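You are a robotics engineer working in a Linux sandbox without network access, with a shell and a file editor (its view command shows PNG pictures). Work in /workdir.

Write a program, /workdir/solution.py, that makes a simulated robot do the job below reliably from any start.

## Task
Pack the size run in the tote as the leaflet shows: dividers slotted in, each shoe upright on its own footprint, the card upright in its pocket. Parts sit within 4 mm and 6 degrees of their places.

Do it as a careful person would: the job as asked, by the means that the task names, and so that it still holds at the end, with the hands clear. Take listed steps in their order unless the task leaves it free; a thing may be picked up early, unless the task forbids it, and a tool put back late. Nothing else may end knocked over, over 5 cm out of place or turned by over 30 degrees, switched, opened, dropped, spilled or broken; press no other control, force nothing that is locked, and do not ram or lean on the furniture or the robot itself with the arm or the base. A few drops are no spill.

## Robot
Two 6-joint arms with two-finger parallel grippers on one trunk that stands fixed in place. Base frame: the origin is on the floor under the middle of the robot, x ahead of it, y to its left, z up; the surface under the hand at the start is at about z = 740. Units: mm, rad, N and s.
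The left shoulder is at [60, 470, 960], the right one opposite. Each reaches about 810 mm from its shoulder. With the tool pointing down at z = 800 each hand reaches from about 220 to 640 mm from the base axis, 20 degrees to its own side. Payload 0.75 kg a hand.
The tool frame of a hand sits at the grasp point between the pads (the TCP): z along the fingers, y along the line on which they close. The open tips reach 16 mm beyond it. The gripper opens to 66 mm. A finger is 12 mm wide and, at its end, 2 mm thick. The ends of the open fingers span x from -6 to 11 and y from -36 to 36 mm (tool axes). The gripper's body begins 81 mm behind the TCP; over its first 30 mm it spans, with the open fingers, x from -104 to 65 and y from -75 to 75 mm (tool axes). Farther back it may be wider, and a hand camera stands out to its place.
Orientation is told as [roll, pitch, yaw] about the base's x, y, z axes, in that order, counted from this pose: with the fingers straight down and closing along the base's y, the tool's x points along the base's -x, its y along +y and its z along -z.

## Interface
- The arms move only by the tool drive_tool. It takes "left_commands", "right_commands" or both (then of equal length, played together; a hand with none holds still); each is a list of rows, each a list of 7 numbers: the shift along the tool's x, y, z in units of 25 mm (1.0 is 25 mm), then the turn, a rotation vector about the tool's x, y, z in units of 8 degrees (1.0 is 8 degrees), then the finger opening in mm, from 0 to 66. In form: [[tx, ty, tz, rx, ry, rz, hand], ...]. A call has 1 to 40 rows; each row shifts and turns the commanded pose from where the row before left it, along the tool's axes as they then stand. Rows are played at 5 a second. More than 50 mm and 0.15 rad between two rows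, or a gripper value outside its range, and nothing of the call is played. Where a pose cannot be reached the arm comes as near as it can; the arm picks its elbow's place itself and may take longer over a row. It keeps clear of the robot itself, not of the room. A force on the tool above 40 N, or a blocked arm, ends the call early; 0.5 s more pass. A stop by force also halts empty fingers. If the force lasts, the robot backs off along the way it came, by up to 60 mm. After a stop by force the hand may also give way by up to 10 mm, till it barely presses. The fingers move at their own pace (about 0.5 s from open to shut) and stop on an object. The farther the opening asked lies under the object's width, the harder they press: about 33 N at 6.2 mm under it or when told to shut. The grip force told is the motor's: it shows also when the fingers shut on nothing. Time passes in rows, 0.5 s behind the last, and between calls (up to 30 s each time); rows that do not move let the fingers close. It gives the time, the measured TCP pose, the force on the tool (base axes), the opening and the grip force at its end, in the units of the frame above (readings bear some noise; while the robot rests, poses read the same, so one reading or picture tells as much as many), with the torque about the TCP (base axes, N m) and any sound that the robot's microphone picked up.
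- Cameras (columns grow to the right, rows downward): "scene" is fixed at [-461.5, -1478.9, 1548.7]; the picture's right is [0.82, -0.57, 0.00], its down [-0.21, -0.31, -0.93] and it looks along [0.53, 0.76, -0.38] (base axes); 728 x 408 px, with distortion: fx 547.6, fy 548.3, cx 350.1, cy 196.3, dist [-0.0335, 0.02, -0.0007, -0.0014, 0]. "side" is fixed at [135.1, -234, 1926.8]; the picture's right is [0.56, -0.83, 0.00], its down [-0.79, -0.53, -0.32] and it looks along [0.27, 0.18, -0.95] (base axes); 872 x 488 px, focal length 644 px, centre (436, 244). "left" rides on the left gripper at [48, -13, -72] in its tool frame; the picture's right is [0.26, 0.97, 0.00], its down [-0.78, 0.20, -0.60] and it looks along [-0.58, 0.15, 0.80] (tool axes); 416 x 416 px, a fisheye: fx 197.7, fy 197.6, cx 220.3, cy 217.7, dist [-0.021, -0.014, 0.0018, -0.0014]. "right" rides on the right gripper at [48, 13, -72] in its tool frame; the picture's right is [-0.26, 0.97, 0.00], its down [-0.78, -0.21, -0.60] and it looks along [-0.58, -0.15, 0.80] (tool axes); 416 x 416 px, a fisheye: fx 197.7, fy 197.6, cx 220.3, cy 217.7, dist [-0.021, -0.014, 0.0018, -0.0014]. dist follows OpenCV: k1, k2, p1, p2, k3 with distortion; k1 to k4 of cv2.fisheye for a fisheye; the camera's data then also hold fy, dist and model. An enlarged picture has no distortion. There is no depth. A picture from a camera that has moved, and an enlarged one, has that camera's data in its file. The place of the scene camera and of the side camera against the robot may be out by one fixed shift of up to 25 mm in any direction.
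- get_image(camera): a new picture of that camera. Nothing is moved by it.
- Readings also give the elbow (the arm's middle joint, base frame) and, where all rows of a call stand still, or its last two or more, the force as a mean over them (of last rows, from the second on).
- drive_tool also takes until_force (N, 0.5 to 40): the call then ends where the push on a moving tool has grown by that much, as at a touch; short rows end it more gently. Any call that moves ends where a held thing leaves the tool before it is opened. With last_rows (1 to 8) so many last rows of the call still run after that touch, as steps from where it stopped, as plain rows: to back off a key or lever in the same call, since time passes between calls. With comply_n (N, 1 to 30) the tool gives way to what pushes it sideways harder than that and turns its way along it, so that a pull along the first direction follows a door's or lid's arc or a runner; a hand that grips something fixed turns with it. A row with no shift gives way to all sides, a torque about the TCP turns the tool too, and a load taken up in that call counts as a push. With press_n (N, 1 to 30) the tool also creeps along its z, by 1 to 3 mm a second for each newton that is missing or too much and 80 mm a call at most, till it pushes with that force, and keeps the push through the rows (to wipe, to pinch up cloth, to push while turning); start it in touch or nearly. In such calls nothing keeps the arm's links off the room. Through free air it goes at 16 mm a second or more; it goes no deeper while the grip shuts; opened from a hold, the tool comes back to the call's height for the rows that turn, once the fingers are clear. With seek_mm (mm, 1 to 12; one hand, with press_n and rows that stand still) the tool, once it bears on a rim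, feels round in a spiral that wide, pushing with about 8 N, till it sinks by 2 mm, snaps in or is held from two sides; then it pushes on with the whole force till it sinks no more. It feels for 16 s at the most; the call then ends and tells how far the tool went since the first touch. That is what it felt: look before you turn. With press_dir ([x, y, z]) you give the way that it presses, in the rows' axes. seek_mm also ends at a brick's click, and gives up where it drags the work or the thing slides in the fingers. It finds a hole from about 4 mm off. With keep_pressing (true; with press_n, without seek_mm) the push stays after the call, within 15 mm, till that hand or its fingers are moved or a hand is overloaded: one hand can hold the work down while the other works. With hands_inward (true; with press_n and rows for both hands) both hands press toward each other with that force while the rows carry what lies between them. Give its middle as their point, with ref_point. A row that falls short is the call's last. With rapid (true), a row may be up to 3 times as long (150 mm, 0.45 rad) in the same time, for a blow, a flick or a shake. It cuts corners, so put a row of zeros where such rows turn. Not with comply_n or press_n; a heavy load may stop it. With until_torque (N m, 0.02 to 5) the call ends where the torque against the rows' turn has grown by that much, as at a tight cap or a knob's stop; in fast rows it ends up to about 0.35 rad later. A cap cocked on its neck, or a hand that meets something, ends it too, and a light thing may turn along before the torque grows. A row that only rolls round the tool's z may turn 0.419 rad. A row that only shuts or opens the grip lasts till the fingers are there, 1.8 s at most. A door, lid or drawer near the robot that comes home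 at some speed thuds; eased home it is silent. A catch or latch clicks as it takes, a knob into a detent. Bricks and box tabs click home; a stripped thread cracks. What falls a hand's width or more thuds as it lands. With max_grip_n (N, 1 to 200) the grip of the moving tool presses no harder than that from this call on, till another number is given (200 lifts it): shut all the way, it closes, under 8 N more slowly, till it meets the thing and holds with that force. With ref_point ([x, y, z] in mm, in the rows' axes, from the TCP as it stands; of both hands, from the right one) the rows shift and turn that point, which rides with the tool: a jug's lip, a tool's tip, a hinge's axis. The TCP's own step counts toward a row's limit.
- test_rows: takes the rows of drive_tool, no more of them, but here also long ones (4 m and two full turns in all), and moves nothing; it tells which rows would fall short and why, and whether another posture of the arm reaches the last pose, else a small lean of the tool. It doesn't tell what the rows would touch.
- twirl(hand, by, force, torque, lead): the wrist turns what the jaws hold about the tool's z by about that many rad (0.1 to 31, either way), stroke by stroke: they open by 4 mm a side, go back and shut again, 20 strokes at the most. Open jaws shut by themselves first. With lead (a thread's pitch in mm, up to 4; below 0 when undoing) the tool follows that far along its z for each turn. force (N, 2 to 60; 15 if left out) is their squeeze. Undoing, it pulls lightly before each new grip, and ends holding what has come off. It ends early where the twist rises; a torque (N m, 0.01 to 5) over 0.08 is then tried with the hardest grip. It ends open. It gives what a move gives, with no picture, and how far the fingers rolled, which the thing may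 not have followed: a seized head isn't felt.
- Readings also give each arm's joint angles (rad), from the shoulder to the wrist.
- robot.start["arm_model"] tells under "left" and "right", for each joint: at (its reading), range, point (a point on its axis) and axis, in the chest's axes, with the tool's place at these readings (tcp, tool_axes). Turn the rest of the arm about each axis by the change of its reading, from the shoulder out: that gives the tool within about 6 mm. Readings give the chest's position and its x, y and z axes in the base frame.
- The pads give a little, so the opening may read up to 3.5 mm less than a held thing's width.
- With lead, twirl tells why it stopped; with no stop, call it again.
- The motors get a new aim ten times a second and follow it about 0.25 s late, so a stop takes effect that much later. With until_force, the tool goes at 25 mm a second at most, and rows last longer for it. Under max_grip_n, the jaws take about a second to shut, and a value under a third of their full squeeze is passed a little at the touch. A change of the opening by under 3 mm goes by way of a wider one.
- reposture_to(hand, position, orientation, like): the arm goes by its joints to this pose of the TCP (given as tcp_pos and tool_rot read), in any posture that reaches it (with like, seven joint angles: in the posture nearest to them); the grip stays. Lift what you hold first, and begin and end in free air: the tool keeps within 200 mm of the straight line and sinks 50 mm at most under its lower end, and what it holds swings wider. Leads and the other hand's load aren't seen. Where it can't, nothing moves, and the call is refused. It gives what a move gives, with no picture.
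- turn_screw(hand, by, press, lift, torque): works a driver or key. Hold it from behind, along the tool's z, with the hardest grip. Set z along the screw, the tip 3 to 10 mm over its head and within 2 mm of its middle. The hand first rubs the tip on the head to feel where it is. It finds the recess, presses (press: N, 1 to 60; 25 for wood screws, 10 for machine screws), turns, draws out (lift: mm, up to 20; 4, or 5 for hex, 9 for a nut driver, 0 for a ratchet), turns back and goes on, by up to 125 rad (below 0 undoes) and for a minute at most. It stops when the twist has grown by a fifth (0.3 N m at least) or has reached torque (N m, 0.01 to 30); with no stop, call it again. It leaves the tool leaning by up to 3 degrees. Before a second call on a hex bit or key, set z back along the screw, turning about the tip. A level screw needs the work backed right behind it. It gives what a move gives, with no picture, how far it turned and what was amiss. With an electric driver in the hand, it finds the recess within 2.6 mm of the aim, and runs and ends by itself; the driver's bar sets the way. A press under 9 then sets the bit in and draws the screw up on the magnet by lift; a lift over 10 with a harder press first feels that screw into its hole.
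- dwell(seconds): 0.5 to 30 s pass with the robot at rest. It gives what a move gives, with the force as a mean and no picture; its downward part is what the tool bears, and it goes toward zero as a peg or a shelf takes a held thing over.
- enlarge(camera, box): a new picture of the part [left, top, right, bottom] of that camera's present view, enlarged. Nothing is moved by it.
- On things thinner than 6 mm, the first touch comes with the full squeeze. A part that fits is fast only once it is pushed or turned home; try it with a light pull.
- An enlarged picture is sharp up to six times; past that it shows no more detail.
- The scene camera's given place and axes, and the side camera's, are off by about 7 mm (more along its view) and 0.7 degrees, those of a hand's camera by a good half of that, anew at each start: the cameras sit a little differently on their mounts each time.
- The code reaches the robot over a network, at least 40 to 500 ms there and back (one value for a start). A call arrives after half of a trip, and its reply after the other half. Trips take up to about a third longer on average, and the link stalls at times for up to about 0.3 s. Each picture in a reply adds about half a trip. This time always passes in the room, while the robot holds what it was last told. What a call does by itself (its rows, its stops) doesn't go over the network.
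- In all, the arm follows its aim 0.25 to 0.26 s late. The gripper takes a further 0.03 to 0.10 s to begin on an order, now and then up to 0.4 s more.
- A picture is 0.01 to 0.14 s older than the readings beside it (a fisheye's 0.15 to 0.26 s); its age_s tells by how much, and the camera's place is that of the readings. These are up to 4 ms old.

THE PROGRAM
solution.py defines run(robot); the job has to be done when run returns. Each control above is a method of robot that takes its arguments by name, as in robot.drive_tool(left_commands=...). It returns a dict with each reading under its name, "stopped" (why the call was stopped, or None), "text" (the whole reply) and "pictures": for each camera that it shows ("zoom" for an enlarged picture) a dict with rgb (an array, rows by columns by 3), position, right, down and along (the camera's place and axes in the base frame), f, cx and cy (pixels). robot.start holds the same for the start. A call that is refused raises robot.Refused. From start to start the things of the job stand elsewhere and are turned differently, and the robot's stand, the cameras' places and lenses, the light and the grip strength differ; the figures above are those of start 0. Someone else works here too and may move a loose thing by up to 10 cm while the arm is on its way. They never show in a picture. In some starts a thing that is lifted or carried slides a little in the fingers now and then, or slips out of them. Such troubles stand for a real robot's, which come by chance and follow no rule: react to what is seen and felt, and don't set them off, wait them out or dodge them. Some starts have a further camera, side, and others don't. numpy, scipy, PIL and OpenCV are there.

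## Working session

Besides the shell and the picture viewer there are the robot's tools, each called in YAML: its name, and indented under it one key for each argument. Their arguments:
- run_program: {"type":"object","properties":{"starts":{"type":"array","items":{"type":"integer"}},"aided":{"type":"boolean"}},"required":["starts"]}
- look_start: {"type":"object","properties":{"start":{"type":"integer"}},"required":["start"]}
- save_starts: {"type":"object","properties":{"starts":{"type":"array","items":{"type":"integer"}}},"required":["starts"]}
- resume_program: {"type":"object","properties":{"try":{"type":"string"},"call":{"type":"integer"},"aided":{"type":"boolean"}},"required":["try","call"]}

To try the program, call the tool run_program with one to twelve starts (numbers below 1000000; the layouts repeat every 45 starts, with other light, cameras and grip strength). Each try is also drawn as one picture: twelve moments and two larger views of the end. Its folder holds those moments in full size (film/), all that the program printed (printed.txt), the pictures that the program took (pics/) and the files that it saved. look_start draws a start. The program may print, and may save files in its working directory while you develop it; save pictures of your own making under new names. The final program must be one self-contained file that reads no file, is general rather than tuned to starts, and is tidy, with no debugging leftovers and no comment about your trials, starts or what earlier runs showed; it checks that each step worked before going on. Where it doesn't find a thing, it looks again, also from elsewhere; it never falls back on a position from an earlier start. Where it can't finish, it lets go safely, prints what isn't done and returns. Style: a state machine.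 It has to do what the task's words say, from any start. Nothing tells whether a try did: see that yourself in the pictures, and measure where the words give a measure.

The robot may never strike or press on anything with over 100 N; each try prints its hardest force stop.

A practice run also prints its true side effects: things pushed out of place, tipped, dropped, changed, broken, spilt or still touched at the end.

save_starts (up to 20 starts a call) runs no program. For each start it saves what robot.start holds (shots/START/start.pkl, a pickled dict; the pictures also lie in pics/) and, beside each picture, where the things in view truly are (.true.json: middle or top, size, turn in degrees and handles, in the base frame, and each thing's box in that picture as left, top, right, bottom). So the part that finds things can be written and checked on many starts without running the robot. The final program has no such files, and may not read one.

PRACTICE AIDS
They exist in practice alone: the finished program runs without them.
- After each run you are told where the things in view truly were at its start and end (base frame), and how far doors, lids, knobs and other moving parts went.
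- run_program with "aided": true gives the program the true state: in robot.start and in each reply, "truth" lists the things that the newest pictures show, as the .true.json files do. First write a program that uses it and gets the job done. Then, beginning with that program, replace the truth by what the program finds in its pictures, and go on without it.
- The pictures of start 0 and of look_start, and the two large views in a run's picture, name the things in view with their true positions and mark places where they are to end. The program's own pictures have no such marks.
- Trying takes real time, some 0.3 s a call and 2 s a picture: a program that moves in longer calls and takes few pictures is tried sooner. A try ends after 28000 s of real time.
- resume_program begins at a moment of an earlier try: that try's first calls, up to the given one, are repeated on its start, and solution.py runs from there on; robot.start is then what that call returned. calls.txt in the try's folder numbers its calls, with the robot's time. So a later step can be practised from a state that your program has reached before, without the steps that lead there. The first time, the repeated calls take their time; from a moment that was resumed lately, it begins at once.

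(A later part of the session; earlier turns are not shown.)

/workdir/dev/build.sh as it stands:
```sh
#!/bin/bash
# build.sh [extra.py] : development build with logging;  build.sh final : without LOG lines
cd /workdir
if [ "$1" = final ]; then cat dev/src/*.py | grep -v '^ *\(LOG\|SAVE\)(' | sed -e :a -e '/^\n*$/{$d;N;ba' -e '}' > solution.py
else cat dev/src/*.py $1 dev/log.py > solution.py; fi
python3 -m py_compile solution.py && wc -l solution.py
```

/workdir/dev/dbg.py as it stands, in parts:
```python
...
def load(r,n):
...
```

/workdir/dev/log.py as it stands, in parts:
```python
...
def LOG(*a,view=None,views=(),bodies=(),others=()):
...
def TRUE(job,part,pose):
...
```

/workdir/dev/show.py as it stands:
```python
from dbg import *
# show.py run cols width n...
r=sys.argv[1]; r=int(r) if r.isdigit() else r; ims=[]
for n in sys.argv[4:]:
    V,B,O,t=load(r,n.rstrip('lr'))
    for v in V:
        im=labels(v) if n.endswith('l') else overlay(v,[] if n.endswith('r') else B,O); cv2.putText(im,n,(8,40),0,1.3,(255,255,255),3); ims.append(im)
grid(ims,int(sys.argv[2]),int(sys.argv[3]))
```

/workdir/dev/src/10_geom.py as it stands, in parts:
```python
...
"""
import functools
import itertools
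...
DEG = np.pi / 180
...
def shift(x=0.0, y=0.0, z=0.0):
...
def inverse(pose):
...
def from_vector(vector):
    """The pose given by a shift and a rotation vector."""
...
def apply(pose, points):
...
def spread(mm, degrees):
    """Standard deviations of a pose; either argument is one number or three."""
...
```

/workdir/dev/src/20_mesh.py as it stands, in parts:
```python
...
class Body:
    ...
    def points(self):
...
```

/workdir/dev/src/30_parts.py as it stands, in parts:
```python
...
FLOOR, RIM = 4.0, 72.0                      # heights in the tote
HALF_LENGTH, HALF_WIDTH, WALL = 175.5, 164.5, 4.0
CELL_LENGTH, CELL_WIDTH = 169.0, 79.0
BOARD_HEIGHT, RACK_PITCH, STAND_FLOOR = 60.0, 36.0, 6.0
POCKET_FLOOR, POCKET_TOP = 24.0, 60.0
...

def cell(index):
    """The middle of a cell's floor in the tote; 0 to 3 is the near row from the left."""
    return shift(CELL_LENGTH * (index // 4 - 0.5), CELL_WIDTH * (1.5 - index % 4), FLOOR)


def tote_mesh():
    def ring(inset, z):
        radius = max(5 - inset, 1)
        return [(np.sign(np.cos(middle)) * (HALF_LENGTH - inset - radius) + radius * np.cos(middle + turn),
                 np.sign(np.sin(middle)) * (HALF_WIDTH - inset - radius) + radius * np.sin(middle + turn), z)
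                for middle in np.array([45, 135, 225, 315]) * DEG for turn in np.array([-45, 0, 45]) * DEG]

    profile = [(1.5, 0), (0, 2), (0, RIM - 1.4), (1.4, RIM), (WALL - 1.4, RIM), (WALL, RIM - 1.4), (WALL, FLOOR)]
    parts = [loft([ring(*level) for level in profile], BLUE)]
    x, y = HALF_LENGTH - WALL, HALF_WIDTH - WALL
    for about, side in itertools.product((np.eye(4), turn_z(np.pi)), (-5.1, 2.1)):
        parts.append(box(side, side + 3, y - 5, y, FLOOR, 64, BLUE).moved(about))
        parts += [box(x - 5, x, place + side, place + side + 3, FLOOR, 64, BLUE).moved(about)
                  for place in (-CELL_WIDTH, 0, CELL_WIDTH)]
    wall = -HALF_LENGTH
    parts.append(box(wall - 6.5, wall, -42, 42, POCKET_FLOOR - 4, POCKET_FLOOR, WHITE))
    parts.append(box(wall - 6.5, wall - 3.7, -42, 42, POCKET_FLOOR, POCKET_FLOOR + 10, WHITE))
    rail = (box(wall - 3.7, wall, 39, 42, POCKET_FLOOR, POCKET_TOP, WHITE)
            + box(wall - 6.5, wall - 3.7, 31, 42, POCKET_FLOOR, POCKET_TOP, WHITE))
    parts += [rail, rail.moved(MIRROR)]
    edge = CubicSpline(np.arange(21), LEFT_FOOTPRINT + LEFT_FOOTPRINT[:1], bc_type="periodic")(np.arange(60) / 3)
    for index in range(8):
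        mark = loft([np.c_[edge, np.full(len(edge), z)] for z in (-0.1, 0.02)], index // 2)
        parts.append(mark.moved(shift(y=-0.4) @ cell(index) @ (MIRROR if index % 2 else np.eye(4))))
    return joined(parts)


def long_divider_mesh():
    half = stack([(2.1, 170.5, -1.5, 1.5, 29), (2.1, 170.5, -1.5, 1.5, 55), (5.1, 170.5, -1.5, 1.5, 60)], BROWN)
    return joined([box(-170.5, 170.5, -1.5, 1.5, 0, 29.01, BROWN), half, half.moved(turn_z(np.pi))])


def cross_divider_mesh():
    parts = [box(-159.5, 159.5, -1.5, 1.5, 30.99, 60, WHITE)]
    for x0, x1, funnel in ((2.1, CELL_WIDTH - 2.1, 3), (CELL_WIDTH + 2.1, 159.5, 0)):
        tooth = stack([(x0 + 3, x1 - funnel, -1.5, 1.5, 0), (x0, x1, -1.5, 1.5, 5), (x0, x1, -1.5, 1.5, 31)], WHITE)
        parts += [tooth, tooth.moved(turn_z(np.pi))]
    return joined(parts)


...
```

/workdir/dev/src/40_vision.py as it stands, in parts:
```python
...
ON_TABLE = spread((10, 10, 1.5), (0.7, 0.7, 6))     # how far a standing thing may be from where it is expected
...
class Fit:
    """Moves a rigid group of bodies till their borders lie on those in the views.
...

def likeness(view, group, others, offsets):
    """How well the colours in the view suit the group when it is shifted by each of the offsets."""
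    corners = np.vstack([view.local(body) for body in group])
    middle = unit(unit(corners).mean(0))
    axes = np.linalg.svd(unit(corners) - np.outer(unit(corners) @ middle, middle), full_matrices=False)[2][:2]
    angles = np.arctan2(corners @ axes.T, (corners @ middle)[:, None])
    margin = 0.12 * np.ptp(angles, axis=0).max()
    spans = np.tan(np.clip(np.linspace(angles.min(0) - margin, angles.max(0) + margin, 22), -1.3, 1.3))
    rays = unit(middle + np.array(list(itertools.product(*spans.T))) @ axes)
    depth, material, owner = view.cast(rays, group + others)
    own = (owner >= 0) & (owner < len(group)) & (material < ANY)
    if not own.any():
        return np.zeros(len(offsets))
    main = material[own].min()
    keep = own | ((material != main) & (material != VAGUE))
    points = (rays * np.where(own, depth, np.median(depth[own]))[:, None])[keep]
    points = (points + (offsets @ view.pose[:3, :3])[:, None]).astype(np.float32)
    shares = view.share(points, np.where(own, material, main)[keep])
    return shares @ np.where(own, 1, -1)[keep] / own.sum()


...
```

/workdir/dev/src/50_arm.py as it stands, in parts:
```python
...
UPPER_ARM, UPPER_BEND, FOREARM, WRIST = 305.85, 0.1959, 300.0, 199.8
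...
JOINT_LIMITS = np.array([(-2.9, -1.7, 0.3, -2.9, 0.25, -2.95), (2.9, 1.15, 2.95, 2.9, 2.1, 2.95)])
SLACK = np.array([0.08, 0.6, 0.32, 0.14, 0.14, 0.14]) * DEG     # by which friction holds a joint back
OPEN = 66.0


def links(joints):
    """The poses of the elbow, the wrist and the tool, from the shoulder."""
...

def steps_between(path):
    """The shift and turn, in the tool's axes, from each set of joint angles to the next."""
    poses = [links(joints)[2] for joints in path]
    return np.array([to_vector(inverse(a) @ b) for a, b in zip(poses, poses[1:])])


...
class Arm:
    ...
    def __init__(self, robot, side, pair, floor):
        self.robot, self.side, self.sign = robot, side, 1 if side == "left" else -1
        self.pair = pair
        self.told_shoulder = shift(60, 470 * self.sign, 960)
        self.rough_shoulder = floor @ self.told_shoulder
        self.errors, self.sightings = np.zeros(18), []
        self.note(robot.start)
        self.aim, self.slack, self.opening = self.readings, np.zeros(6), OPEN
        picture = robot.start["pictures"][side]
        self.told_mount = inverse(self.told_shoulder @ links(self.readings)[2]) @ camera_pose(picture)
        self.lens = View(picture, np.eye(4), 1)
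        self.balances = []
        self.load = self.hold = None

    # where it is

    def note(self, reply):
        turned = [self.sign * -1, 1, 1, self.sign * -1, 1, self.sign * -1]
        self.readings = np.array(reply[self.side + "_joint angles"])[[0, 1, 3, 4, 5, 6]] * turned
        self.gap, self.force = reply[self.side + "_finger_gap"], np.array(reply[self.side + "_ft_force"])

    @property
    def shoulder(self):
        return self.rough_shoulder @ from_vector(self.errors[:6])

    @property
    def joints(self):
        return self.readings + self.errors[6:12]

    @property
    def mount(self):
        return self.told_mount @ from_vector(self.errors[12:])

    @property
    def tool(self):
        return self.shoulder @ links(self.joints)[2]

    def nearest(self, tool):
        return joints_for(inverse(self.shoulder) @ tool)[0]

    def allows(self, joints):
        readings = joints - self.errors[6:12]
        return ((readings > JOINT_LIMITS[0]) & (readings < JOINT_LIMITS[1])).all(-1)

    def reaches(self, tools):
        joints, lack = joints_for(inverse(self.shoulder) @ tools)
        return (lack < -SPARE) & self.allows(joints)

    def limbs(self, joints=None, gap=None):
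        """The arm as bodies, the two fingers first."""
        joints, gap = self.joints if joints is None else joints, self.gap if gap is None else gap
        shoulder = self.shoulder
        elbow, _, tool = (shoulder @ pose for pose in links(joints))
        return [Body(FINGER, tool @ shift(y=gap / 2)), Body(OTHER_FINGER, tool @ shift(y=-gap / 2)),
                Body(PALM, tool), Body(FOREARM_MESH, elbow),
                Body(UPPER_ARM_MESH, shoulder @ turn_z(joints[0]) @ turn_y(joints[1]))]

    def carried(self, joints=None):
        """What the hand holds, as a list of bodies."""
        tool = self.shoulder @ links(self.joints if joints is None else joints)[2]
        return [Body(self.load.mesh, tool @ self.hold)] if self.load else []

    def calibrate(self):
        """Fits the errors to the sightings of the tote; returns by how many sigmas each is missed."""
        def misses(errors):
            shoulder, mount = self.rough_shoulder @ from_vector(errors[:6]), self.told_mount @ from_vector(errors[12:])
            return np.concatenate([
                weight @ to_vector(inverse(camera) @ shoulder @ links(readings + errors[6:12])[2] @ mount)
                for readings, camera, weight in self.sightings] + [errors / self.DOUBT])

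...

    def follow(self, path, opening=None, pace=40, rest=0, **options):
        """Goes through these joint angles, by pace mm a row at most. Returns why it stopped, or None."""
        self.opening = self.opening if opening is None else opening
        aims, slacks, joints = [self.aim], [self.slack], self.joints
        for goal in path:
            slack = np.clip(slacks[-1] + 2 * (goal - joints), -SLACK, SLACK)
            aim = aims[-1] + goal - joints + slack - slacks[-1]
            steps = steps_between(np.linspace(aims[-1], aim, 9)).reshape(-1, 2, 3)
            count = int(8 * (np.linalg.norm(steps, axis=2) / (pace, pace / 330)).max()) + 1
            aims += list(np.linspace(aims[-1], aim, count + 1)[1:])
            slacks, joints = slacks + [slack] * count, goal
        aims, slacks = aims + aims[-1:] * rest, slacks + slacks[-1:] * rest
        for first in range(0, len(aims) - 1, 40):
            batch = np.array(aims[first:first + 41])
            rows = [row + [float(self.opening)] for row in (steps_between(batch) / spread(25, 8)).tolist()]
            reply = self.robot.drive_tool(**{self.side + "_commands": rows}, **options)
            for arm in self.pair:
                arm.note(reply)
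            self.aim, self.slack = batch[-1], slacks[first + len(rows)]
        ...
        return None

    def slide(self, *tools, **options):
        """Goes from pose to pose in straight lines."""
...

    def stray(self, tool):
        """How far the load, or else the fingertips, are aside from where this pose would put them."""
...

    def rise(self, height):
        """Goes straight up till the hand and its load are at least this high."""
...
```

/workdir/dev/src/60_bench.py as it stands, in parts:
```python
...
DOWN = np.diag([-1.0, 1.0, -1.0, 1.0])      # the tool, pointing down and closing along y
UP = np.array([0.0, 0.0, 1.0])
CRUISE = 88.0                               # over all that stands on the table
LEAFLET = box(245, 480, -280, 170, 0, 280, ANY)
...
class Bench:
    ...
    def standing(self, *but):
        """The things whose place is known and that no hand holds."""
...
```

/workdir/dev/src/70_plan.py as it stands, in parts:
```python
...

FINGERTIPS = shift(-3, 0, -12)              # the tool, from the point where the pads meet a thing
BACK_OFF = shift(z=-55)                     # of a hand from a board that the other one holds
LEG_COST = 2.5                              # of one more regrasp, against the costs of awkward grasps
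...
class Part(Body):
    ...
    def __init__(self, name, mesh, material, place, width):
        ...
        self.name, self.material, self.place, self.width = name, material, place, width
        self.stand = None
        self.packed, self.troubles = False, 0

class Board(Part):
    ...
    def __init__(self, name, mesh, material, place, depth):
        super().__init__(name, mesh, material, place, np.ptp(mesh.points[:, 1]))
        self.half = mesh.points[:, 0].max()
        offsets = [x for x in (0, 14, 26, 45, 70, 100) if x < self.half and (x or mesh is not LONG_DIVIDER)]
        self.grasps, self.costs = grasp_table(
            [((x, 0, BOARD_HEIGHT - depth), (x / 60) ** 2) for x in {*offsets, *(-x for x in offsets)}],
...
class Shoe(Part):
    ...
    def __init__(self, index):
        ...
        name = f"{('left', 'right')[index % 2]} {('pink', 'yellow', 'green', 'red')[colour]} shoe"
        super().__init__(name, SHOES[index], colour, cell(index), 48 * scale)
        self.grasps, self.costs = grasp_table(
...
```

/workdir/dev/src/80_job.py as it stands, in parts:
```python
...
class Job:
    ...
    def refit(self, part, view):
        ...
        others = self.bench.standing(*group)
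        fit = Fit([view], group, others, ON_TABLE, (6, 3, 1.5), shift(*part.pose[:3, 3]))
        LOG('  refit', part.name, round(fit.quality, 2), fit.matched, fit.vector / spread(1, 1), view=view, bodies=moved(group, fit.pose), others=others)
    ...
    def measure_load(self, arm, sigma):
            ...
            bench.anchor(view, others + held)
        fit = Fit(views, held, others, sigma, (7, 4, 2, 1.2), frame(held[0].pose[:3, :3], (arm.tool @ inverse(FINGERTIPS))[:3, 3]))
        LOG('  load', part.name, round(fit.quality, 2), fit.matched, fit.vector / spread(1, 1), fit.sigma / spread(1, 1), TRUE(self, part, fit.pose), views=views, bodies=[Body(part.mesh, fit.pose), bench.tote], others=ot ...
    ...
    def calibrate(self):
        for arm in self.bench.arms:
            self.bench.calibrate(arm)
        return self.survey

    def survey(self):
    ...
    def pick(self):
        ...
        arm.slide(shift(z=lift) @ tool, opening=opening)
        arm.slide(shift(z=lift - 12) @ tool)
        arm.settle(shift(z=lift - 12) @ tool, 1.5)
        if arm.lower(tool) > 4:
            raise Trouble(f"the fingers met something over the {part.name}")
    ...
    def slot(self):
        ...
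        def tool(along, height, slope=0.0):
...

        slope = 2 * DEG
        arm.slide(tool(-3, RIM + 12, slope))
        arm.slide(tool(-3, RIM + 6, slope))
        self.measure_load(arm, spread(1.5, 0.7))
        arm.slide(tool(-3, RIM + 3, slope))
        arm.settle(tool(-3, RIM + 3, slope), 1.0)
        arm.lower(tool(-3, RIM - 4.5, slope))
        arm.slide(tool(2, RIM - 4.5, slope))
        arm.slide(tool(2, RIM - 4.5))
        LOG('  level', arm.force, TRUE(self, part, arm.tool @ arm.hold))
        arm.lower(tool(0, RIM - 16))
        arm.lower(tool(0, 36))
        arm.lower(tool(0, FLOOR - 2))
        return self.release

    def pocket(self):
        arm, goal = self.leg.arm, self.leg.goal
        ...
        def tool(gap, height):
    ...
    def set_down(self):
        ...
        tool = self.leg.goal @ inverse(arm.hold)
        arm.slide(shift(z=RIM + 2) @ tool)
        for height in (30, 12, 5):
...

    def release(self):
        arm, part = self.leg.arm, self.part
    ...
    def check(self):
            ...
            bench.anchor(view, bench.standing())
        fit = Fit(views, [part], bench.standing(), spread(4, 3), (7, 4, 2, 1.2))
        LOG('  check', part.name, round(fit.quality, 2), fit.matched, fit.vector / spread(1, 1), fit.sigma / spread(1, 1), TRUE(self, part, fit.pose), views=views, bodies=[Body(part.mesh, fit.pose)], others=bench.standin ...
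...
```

```bash
cd /workdir
python3 - <<'E'
p='dev/src/50_arm.py'; s=open(p).read()
s=s.replace("""SLACK = np.array([0.08, 0.6, 0.32, 0.14, 0.14, 0.14]) * DEG     # by which friction holds a joint back
OPEN = 66.0
""","""OPEN = 66.0
UP = np.array([0.0, 0.0, 1.0])
FINGERTIPS = shift(-3, 0, -12)              # the tool, from the point where the pads meet a thing
""")
s=s.replace('''def steps_between(path):''','''def aim_for(joints, senses):
    """The command at which the soft joints, turning in these senses, come to rest at these angles."""
    lever = np.hypot(*links(joints)[1][:2, 3]) / 1000
    sag, friction = np.array([(0, 2.2 * lever, 0.55, 0, 0, 0), (0.06, 1.7 * lever, 0.48, 0.2, 0.2, 0.13)]) * DEG
    return joints - sag + senses * friction


def steps_between(path):''')
s=s.replace("""        self.aim, self.slack, self.opening = self.readings, np.zeros(6), OPEN
""","""        self.aim, self.senses, self.opening = self.readings, np.ones(6), OPEN
""")
a=s.index("    def follow(self"); b=s.index("    def slide(self")
s=s[:a]+'''    def take_command(self):
        """Commands the pose that was read at the start, so that the aim is known from here on."""
        position, orientation, like = (list(self.robot.start[f"{self.side}_{name}"])
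                                       for name in ("tcp_pos", "tool_rot", "joint angles"))
        with contextlib.suppress(self.robot.Refused):
            self.note(self.robot.reposture_to(hand=self.side, position=position, orientation=orientation, like=like))

    def follow(self, path, opening=None, pace=40, rest=0):
        """Goes through these joint angles, by pace mm a row at most. Returns why it stopped, or None."""
        self.opening = self.opening if opening is None else opening
        aims, joints = [self.aim], self.joints
        offset = self.aim - aim_for(joints, self.senses)
        for goal in path:
            change = (goal - joints) * self.senses
            self.senses = np.where(change < -0.1 * DEG, -self.senses, self.senses)
            joints = np.where((change < -0.1 * DEG) | (change > 0), goal, joints)
            aim = aim_for(joints, self.senses) + offset
            steps = steps_between(np.linspace(aims[-1], aim, 9)).reshape(-1, 2, 3)
            count = int(8 * (np.linalg.norm(steps, axis=2) / (pace, pace / 330)).max()) + 1
            aims += list(np.linspace(aims[-1], aim, count + 1)[1:])
        aims += aims[-1:] * rest
        for first in range(0, len(aims) - 1, 40):
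            batch = aims[first:first + 41]
            rows = [row + [float(self.opening)] for row in (steps_between(batch) / spread(25, 8)).tolist()]
            reply = self.robot.drive_tool(**{self.side + "_commands": rows})
            for arm in self.pair:
                arm.note(reply)
            self.aim = self.readings if reply["stopped"] or "the commanded pose" in reply["text"] else batch[-1]
            if reply["stopped"]:
                return reply["stopped"]
        return None

'''+s[b:]
a=s.index("    def stray(self"); b=s.index("    def rise(self")
s=s[:a]+'''    @property
    def foot(self):
        """The ends of the load's underside, or else the fingertips, in the tool's axes."""
        if self.load:
            return apply(self.hold, [(self.load.half, 0, 0), (-self.load.half, 0, 0)])
        return apply(inverse(FINGERTIPS), [(0, 25, 0), (0, -25, 0)])

    def stray(self, tool):
        """How far the foot is aside from where this pose would put it."""
        return np.linalg.norm((apply(self.tool, self.foot) - apply(tool, self.foot))[:, :2], axis=1).max()

    def eased(self, tool):
        """The pose, leaned a little about the foot so that the big, sticky joints need not go sideways."""
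        pivot = apply(tool, self.foot).mean(0)
        wrist, wanted = (apply(pose, (0, 0, -WRIST)) for pose in (self.tool, tool))
        turn = np.clip(np.cross(UP, wrist - wanted) / (wanted[2] - pivot[2]), -DEG, DEG)
        return from_vector(np.r_[pivot, turn]) @ shift(*-pivot) @ tool

    def settle(self, tool, tolerance):
        """Brings the foot within the tolerance over or under where this pose would put it."""
        for _ in range(4):
            LOG('    settle', round(self.stray(tool), 1), round(self.tool[2, 3] - tool[2, 3], 1))
            if self.stray(tool) < tolerance:
                return
            self.slide(self.eased(shift(z=self.tool[2, 3] - tool[2, 3]) @ tool))

    def lower(self, tool, step=8.0):
        """Goes down to the pose in steps unless it meets something; returns by how much it stayed above it."""
        for _ in range(30):
            above = self.tool[2, 3] - tool[2, 3]
            if above < 1.2:
                break
            height = above - above / np.ceil(above / step)
            stopped = self.slide(self.eased(shift(z=height) @ tool))
            lag = self.tool[2, 3] - tool[2, 3] - height
            LOG('    lower', round(height), 'stray', round(self.stray(tool), 1), 'lag', round(lag, 1), self.force, self.gap)
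            if stopped or (lag > 1.5 and self.force[2] > 11):
                break
        return self.tool[2, 3] - tool[2, 3]

'''+s[b:]
open(p,'w').write(s)

p='dev/src/10_geom.py'; s=open(p).read()
s=s.replace("import functools","import contextlib\nimport functools"); open(p,'w').write(s)
p='dev/src/60_bench.py'; s=open(p).read()
s=s.replace("UP = np.array([0.0, 0.0, 1.0])\n",""); open(p,'w').write(s)
p='dev/src/70_plan.py'; s=open(p).read()
s=s.replace("FINGERTIPS = shift(-3, 0, -12)              # the tool, from the point where the pads meet a thing\n","")
s=s.replace("        self.half = mesh.points[:, 0].max()\n","").replace("        self.stand = None\n","        self.half = mesh.points[:, 0].max()\n        self.stand = None\n")
s=s.replace("colour, cell(index), 48 * scale)","colour, cell(index) @ shift(-0.6), 48 * scale)")
open(p,'w').write(s)

p='dev/src/30_parts.py'; s=open(p).read()
s=s.replace("CELL_LENGTH, CELL_WIDTH = 169.0, 79.0\n","CELL_LENGTH, CELL_WIDTH = 173.0, 81.0\nPRINT_SCALE = 0.976                         # the footprints are printed a little closer than the cells\n")
s=s.replace('''def cell(index):
    """The middle of a cell's floor in the tote; 0 to 3 is the near row from the left."""
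    return shift(CELL_LENGTH * (index // 4 - 0.5), CELL_WIDTH * (1.5 - index % 4), FLOOR)''','''def cell(index, scale=1.0):
    """The middle of a cell's floor in the tote; 0 to 3 is the near row from the left."""
    return shift(scale * CELL_LENGTH * (index // 4 - 0.5), scale * CELL_WIDTH * (1.5 - index % 4), FLOOR)''')
s=s.replace("shift(y=-0.4) @ cell(index) @","shift(y=-0.4) @ cell(index, PRINT_SCALE) @")
s=s.replace("((2.1, CELL_WIDTH - 2.1, 3), (CELL_WIDTH + 2.1, 159.5, 0))","((2, CELL_WIDTH - 2, 4), (CELL_WIDTH + 2, 159.5, 1))")
s=s.replace("[(x0 + 3, x1 - funnel, -1.5, 1.5, 0), (x0, x1, -1.5, 1.5, 5),","[(x0 + 4, x1 - funnel, -1.5, 1.5, 0), (x0, x1, -1.5, 1.5, 7),")
s=s.replace("[(2.1, 170.5, -1.5, 1.5, 29), (2.1, 170.5, -1.5, 1.5, 55), (5.1, 170.5, -1.5, 1.5, 60)]","[(2, 170.5, -1.5, 1.5, 29), (2, 170.5, -1.5, 1.5, 53), (6, 170.5, -1.5, 1.5, 60)]")
open(p,'w').write(s)

p='dev/src/80_job.py'; s=open(p).read()
s=s.replace("""        for arm in self.bench.arms:
            self.bench.calibrate(arm)""","""        for arm in self.bench.arms:
            arm.take_command()
        for arm in self.bench.arms:
            self.bench.calibrate(arm)""")
s=s.replace("""        arm.slide(shift(z=lift - 12) @ tool)
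        arm.settle(shift(z=lift - 12) @ tool, 1.5)
        if arm.lower(tool) > 4:""","""        if arm.lower(tool, 10) > 4:""")
a=s.index("        slope = 2 * DEG"); b=s.index("    def pocket")
s=s[:a]+'''        slope = 2 * DEG
        arm.slide(tool(-2, RIM + 12, slope))
        arm.lower(tool(-3, RIM + 5, slope))
        self.measure_load(arm, spread(1.5, 0.7))
        arm.settle(tool(-3, RIM + 5, slope), 1.5)
        arm.lower(tool(-3, RIM - 5, slope), 6)
        arm.slide(arm.eased(tool(0.5, RIM - 5, slope)))
        arm.slide(arm.eased(tool(0.5, RIM - 6)))
        LOG('  level', arm.force, TRUE(self, part, arm.tool @ arm.hold))
        arm.lower(tool(0, RIM - 18), 6)
        arm.lower(tool(0, FLOOR), 10)
        return self.release

'''+s[b:]
a=s.index("        arm.slide(shift(z=RIM + 2) @ tool)"); b=s.index("    def release")
s=s[:a]+'''        arm.lower(shift(z=5) @ tool, 10)
        arm.settle(tool, 1.0)
        arm.lower(tool)
        return self.release

'''+s[b:]
open(p,'w').write(s)
E
dev/build.sh
```

```text
1542 solution.py
```

run_program:
  starts: [4]
  aided: true

```text
start 4: the program ran to its end; ended at 303 s after 169 calls; force stops 0; side effects: none; picture: runs/017_start4/film.png
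truly, at the start (base frame, mm): brown divider middle [492.0, 176.0, 776.0], turned -5.0 degrees; brown divider middle [495.0, 212.0, 776.0], turned -5.0 degrees; brown divider middle [498.0, 248.0, 776.0], turned -5.0 degrees; white divider middle [501.0, 284.0, 776.0], turned -5.0 degrees; pink shoe middle [384.0, -373.0, 771.0], turned -96.0 degrees; pink shoe middle [516.0, -272.0, 771.0], turned -87.0 degrees; yellow shoe middle [353.0, 434.0, 773.0], turned -173.0 degrees; yellow shoe middle [574.0, -540.0, 773.0], turned 161.0 degrees; green shoe middle [334.0, -276.0, 775.0], turned -92.0 degrees; green shoe middle [562.0, -375.0, 775.0], turned 89.0 degrees; red shoe middle [373.0, -462.0, 778.0], turned 95.0 degrees; red shoe middle [506.0, 454.0, 777.0], turned -38.0 degrees; size run card middle [257.0, 206.0, 776.0], turned -84.0 degrees; card stand middle [256.0, 205.0, 751.0], turned -84.0 degrees; grooved tote middle [441.0, -50.0, 776.0], turned -90.0 degrees; shoe strap middle [354.0, 426.0, 790.0], turned to -0.0 degrees (shut 0.0, open 110.0)
truly, at the end (base frame, mm): brown divider middle [445.0, -131.0, 774.0], turned 180.0 degrees; brown divider middle [445.0, -50.0, 774.0], turned 0.0 degrees; brown divider middle [498.0, 248.0, 776.0], turned -5.0 degrees; white divider middle [501.0, 284.0, 776.0], turned -5.0 degrees; pink shoe middle [384.0, -373.0, 771.0], turned -96.0 degrees; pink shoe middle [516.0, -272.0, 771.0], turned -87.0 degrees; yellow shoe middle [353.0, 434.0, 773.0], turned -173.0 degrees; yellow shoe middle [574.0, -540.0, 773.0], turned 161.0 degrees; green shoe middle [334.0, -276.0, 775.0], turned -92.0 degrees; green shoe middle [562.0, -375.0, 775.0], turned 89.0 degrees; red shoe middle [373.0, -462.0, 778.0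], turned 95.0 degrees; red shoe middle [506.0, 454.0, 777.0], turned -38.0 degrees; size run card middle [257.0, 206.0, 776.0], turned -84.0 degrees; grooved tote middle [441.0, -50.0, 776.0], turned -90.0 degrees; shoe strap middle [523.0, -272.0, 786.0], turned to -0.0 degrees (shut 0.0, open 110.0); shoe strap middle [342.0, -276.0, 793.0], turned to -0.0 degrees (shut 0.0, open 110.0)
truly, parts that move: shoe strap turns from 0 (shut) to 110 (open) degrees: -0 at the start, -0 to -0 on the way, -0 at the end; shoe strap turns from 0 (shut) to 110 (open) degrees: -0 at the start, -0 to -0 on the way, -0 at the end; shoe strap turns from 0 (shut) to 110 (open) degrees: -0 at the start, -0 to -0 on the way, -0 at the end; shoe strap turns from 0 (shut) to 110 (open) degrees: -0 at the start, -0 to -0 on the way, -0 at the end; shoe strap turns from 0 (shut) to 110 (open) degrees: -0 at the start, -0 to -0 on the way, -0 at the end; shoe strap turns from 0 (shut) to 110 (open) degrees: -0 at the start, -0 to -0 on the way, -0 at the end; shoe strap turns from 0 (shut) to 110 (open) degrees: -0 at the start, -0 to -0 on the way, -0 at the end; shoe strap turns from 0 (shut) to 110 (open) degrees: -0 at the start, -0 to -0 on the way, -0 at the end
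Traceback (most recent call last):
  File "solution.py", line 1540, in run
    else: _run(spy)
          ~~~~^^^^^
  File "solution.py", line 1470, in run
    Job(robot).run()
    ~~~~~~~~~~~~~~^^
  File "solution.py", line 1248, in run
    state = state()
  File "solution.py", line 1465, in check
    raise Trouble("bad")
<run_path>.Trouble: bad
```

```bash
cd /workdir && grep -A400 '== pick' runs/017_start4/log.txt | grep -v 'anchor\|^ ' | cut -c1-220; python3 dev/show.py 4 2 700 47 && echo ok
```

```text
77 171s == pick right long divider 
79 180s   refit right long divider 0.68 264 [ 0.82 -0.44 -0.76 -0.04  0.05  0.01] [v39]
81 182s     lower 39 stray 0.2 lag 0.0 [ 1.1 -1.1  2.4] 23.8 
82 183s     lower 29 stray 0.6 lag -0.1 [ 1.4 -1.   3.1] 23.8 
83 184s     lower 20 stray 1.5 lag -0.4 [ 2.1 -1.2  3.3] 23.8 
84 185s     lower 10 stray 0.8 lag -0.6 [ 0.3 -0.2  2.5] 23.8 
85 186s     lower 0 stray 0.3 lag 0.4 [ 0.4 -0.4  2.9] 23.8 
85 186s     settle 0.3 0.4 
86 187s   gap 1.7 3.000000000000021 
87 190s   gap 1.7 
87 190s == hand_over right long divider 
92 205s   load right long divider 0.94 152 [-0.44 -0.57  0.24  0.39 -0.32 -0.39] [0.17 0.07 0.26 0.11 0.14 0.06] est [-85.  120.5 221.4] -120.6 0.7 true [-84.5 120.  221. ] -120.0 0 [v40]
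95 211s     settle 1.7 -1.1 
96 212s     settle 0.7 -0.6 
97 213s   gap 1.8 1.7 
100 219s == carry right long divider 
105 228s   load right long divider 0.93 173 [ 1.31 -0.76 -0.64  0.33  0.18 -0.65] [0.24 0.16 0.22 0.16 0.12 0.1 ] est [ -1.8 -80.5 119.6] 179.6 0.5 true [ -1.5 -81.  119. ] 180.0 0 [v41]
105 228s == slot right long divider 
107 231s     lower 0 stray 0.7 lag 1.7 [0.3 1.5 2.5] 1.8 
108 232s     lower 0 stray 1.2 lag 0.1 [-0.6  0.7  2.6] 1.8 
110 232s   load right long divider 0.91 176 [ 0.15  0.53 -1.05  0.04 -0.04  0.06] [0.23 0.15 0.21 0.15 0.12 0.1 ] est [  2.2 -80.7 112. ] -179.8 2.0 true [  2.5 -81.  112. ] -180.0 2 [v42]
110 232s     settle 0.9 -0.9 
111 234s     lower 5 stray 0.5 lag 0.2 [0.1 1.4 2.8] 1.8 
112 234s     lower 0 stray 0.5 lag 0.9 [0.9 1.7 3.1] 1.8 
114 236s   level [-0.1 -0.8  2.6] est [ -0.6 -82.7  96.6] 179.9 0.7 true [ -0.5 -82.   97. ] -180.0 1 
115 237s     lower 8 stray 1.9 lag 0.5 [-0.1  0.   3.1] 1.8 
116 238s     lower 4 stray 1.4 lag -2.5 [ 0.2 -2.3  2.6] 1.8 
117 239s     lower 0 stray 2.1 lag -0.1 [-0.6 -1.   1.2] 1.8 
118 240s     lower 40 stray 0.8 lag 0.3 [ 0.2 -1.3  4.1] 1.8 
119 241s     lower 32 stray 0.6 lag -1.5 [0.6 0.1 3.4] 1.8 
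120 242s     lower 23 stray 0.8 lag 0.9 [0.2 0.3 3.2] 1.8 
121 243s     lower 16 stray 1.2 lag -0.5 [ 0.7 -2.6  4.7] 1.8 
122 244s     lower 8 stray 0.6 lag -1.4 [-0.1  0.3  3. ] 1.8 
123 244s     lower 0 stray 0.4 lag 1.0 [-0.4 -1.1  6.2] 1.8 
123 244s == release right long divider 
126 250s == check right long divider 
128 250s   check right long divider 0.99 205 [ 0.18  0.23 -0.2   0.26 -0.15 -0.09] [0.37 0.12 0.19 0.12 0.12 0.07] est [ -0.1 -81.1  33.8] 179.9 0.3 true [  0.5 -81.   34. ] 180.0 0 [v43]
128 250s == choose right long divider 
128 250s == plan middle long divider 
128 250s plan 3.12 [left at [-14.   0.  42.] pitch 30 roll 0 flip 0 -> [0. 0. 4.] 0 ] 
128 250s == pick middle long divider 
131 258s   refit middle long divider 0.54 125 [-0.41  1.18 -0.66  0.28 -0.17 -0.36] [v44]
133 261s     lower 40 stray 0.8 lag -0.6 [ 1.7 -1.1  2.3] 23.6 
134 262s     lower 29 stray 1.8 lag -0.6 [ 0.7 -0.4  2.2] 23.6 
135 263s     lower 19 stray 1.4 lag 0.6 [ 1.6 -1.4  2.1] 23.6 
136 264s     lower 10 stray 0.3 lag -0.7 [1.1 0.  2.2] 23.6 
137 264s     lower 0 stray 0.9 lag 0.7 [ 0.4 -0.8  3.3] 23.6 
137 264s     settle 0.9 0.7 
138 266s   gap 1.7 3.000000000000021 
139 268s   gap 1.7 
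139 268s == carry middle long divider 
144 277s   load middle long divider 0.94 133 [-0.49 -1.89  0.82  0.32 -0.04 -0.57] [0.39 0.12 0.24 0.11 0.18 0.12] est [ -0.4  -0.9 119. ] -0.4 0.8 true [  0.5   0.  119. ] 0.0 1 [v45]
144 277s == slot middle long divider 
146 280s     lower 0 stray 1.9 lag -3.5 [-1.4  2.9 -0.8] 1.7 
148 280s   load middle long divider 0.95 126 [ 0.29  0.23 -0.43  0.06 -0.03  0.07] [0.34 0.12 0.25 0.11 0.17 0.11] est [ -2.4   1.2 108.9] -0.1 2.5 true [ -2.5   2.  109. ] 0.0 3 [v46]
148 280s     settle 1.8 -3.9 
149 282s     settle 1.2 -2.4 
150 283s     lower 4 stray 0.6 lag -3.8 [ 3.7 -7.5  0.9] 1.7 
152 285s   level [ 3.1 -7.9  1.4] est [ 1.2 -0.6 95.7] 0.1 1.1 true [ 1.5  0.  96. ] 0.0 1 
153 286s     lower 8 stray 1.5 lag 0.2 [ 4.  -7.7  1.3] 1.7 
154 287s     lower 4 stray 0.6 lag 3.7 [-2.5  5.8  1.1] 1.7 
155 288s     lower 4 stray 1.6 lag 2.3 [ 1.2 -4.4  2.1] 1.7 
156 289s     lower 3 stray 0.3 lag 0.2 [ 1.3 -3.3  2.3] 1.7 
157 290s     lower 0 stray 1.8 lag -1.1 [ 1.8 -6.8  0.9] 1.7 
158 291s     lower 39 stray 1.5 lag 2.1 [-0.7  2.4  1.4] 1.7 
159 292s     lower 33 stray 1.4 lag 1.0 [-2.   4.4  1. ] 1.7 
160 292s     lower 25 stray 1.4 lag 1.2 [-0.1 -2.2  2. ] 1.7 
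161 293s     lower 18 stray 0.5 lag 1.2 [ 1.3 -3.1  3.1] 1.7 
162 294s     lower 10 stray 0.7 lag 1.0 [ 1.3 -3.6  2.9] 1.7 
163 295s     lower 5 stray 1.5 lag -1.8 [-4.   6.6  3.1] 1.7 
164 296s     lower 0 stray 0.9 lag -1.0 [ 2.4 -7.6  6.2] 1.7 
164 296s == release middle long divider 
167 302s == check middle long divider 
169 302s   check middle long divider 0.59 68 [ 1.21  6.62 -3.88  5.88 -0.01 -0.05] [0.85 0.52 0.39 0.52 0.28 0.08] est [ 1.2  3.5 30. ] -0.1 5.9 true [ 0.5  0.  34. ] 0.0 0 [v47]
169 302s Traceback (most recent call last):
<run_path>.Trouble: bad
169 302s END real 351 sim 315 cpu 37 
ok
```

View /workdir/tmp/a.png

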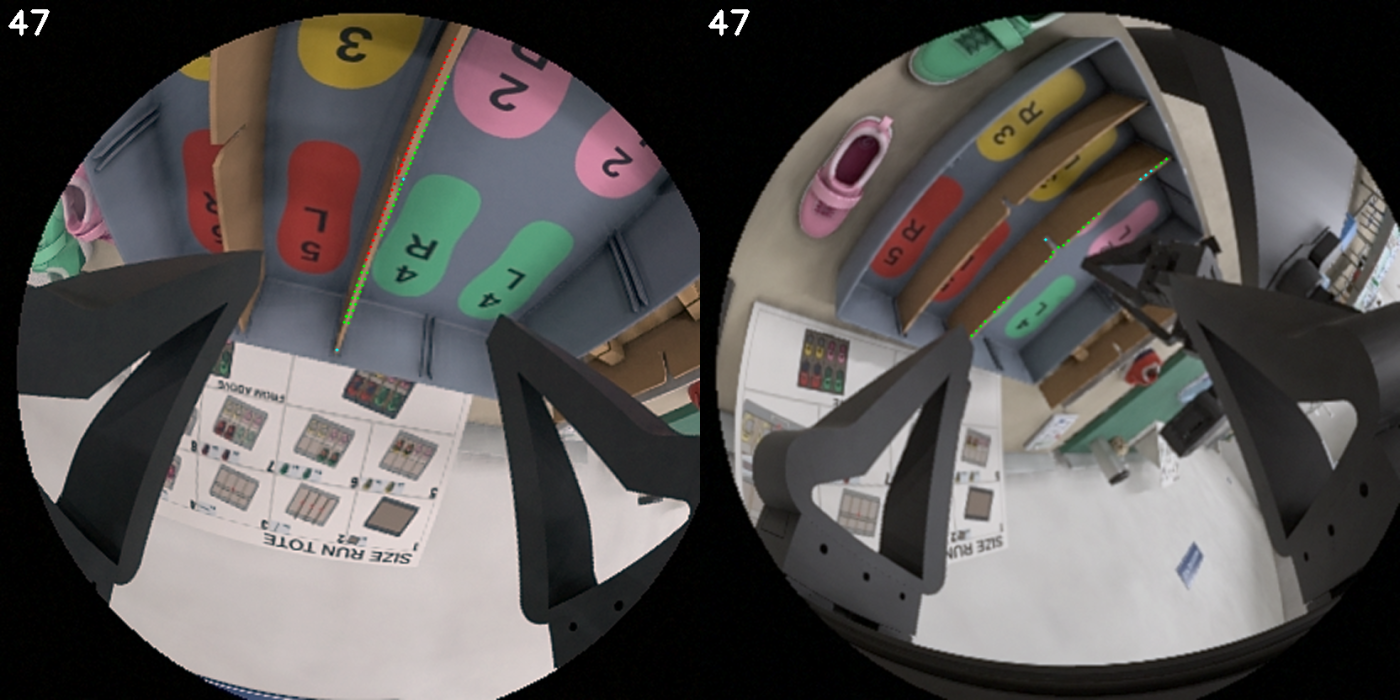

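```bash
cd /workdir && python3 - <<'E'
p='dev/src/40_vision.py'; s=open(p).read()
if 'def refine' not in s:
    s=s.replace('''def likeness(view''','''def refine(views, group, others, sigma, pivot=None):
    """The best Fit, searching more and more widely till the group fits well."""
    fits = []
    for reaches in ((2.5, 1.5, 1.2), (5, 3, 1.5, 1.2), (10, 7, 4, 2, 1.2)):
        fits.append(Fit(views, group, others, sigma, reaches, pivot))
        if fits[-1].quality > 0.85:
            break
    return max(fits, key=lambda fit: fit.closeness)


def likeness(view''')
open(p,'w').write(s)
p='dev/src/80_job.py'; s=open(p).read()
s=s.replace("fit = Fit([view], group, others, ON_TABLE, (6, 3, 1.5), shift","fit = refine([view], group, others, ON_TABLE, shift")
s=s.replace("fit = Fit(views, held, others, sigma, (7, 4, 2, 1.2), frame","fit = refine(views, held, others, sigma, frame")
s=s.replace("fit = Fit(views, [part], bench.standing(), spread(4, 3), (7, 4, 2, 1.2))","fit = refine(views, [part], bench.standing(), spread(3, 2))")
open(p,'w').write(s)
E
dev/build.sh; ls runs/017_start4/s; echo "017_start4 128" > dev/resume.txt
```

```text
1552 solution.py
128.pkl
77.pkl
```

resume_program:
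  try: "017_start4"
  call: 128
  aided: true

```text
start 4: the program ran to its end; ended at 1038 s after 582 calls; force stops 0; side effects: none; picture: runs/018_start4/film.png
truly, at the start (base frame, mm): brown divider middle [492.0, 176.0, 776.0], turned -5.0 degrees; brown divider middle [495.0, 212.0, 776.0], turned -5.0 degrees; brown divider middle [498.0, 248.0, 776.0], turned -5.0 degrees; white divider middle [501.0, 284.0, 776.0], turned -5.0 degrees; pink shoe middle [384.0, -373.0, 771.0], turned -96.0 degrees; pink shoe middle [516.0, -272.0, 771.0], turned -87.0 degrees; yellow shoe middle [353.0, 434.0, 773.0], turned -173.0 degrees; yellow shoe middle [574.0, -540.0, 773.0], turned 161.0 degrees; green shoe middle [334.0, -276.0, 775.0], turned -92.0 degrees; green shoe middle [562.0, -375.0, 775.0], turned 89.0 degrees; red shoe middle [373.0, -462.0, 778.0], turned 95.0 degrees; red shoe middle [506.0, 454.0, 777.0], turned -38.0 degrees; size run card middle [257.0, 206.0, 776.0], turned -84.0 degrees; card stand middle [256.0, 205.0, 751.0], turned -84.0 degrees; grooved tote middle [441.0, -50.0, 776.0], turned -90.0 degrees; shoe strap middle [354.0, 426.0, 790.0], turned to -0.0 degrees (shut 0.0, open 110.0)
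truly, at the end (base frame, mm): brown divider middle [444.0, -131.0, 774.0], turned 180.0 degrees; brown divider middle [444.0, -49.0, 774.0], turned 0.0 degrees; brown divider middle [444.0, 31.0, 774.0], turned 0.0 degrees; white divider middle [444.0, -49.0, 774.0], turned -90.0 degrees; pink shoe middle [358.0, 72.0, 775.0], turned -91.0 degrees; pink shoe middle [356.0, -8.0, 775.0], turned -90.0 degrees; yellow shoe middle [357.0, -90.0, 777.0], turned -90.0 degrees; yellow shoe middle [356.0, -171.0, 777.0], turned -90.0 degrees; green shoe middle [530.0, 72.0, 779.0], turned -90.0 degrees; green shoe middle [529.0, -10.0, 779.0], turned -90.0 degrees; red shoe middle [529.0, -91.0, 781.0], turned -89.0 degrees; red shoe middle [529.0, -171.0, 781.0], turned -90.0 degrees; size run card middle [267.0, -50.0, 800.0], turned 90.0 degrees; shoe strap middle [364.0, -90.0, 794.0], turned to -0.0 degrees (shut 0.0, open 110.0); shoe strap middle [363.0, -8.0, 790.0], turned to -0.0 degrees (shut 0.0, open 110.0); shoe strap middle [363.0, -172.0, 794.0], turned to -0.0 degrees (shut 0.0, open 110.0)
truly, parts that move: shoe strap turns from 0 (shut) to 110 (open) degrees: -0 at the start, -0 to -0 on the way, -0 at the end; shoe strap turns from 0 (shut) to 110 (open) degrees: -0 at the start, -0 to -0 on the way, -0 at the end; shoe strap turns from 0 (shut) to 110 (open) degrees: -0 at the start, -0 to -0 on the way, -0 at the end; shoe strap turns from 0 (shut) to 110 (open) degrees: -0 at the start, -0 to -0 on the way, -0 at the end; shoe strap turns from 0 (shut) to 110 (open) degrees: -0 at the start, -0 to -0 on the way, -0 at the end; shoe strap turns from 0 (shut) to 110 (open) degrees: -0 at the start, -0 to -0 on the way, -0 at the end; shoe strap turns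 from 0 (shut) to 110 (open) degrees: -0 at the start, -0 to -0 on the way, -0 at the end; shoe strap turns from 0 (shut) to 110 (open) degrees: -0 at the start, -0 to -0 on the way, -0 at the end
```

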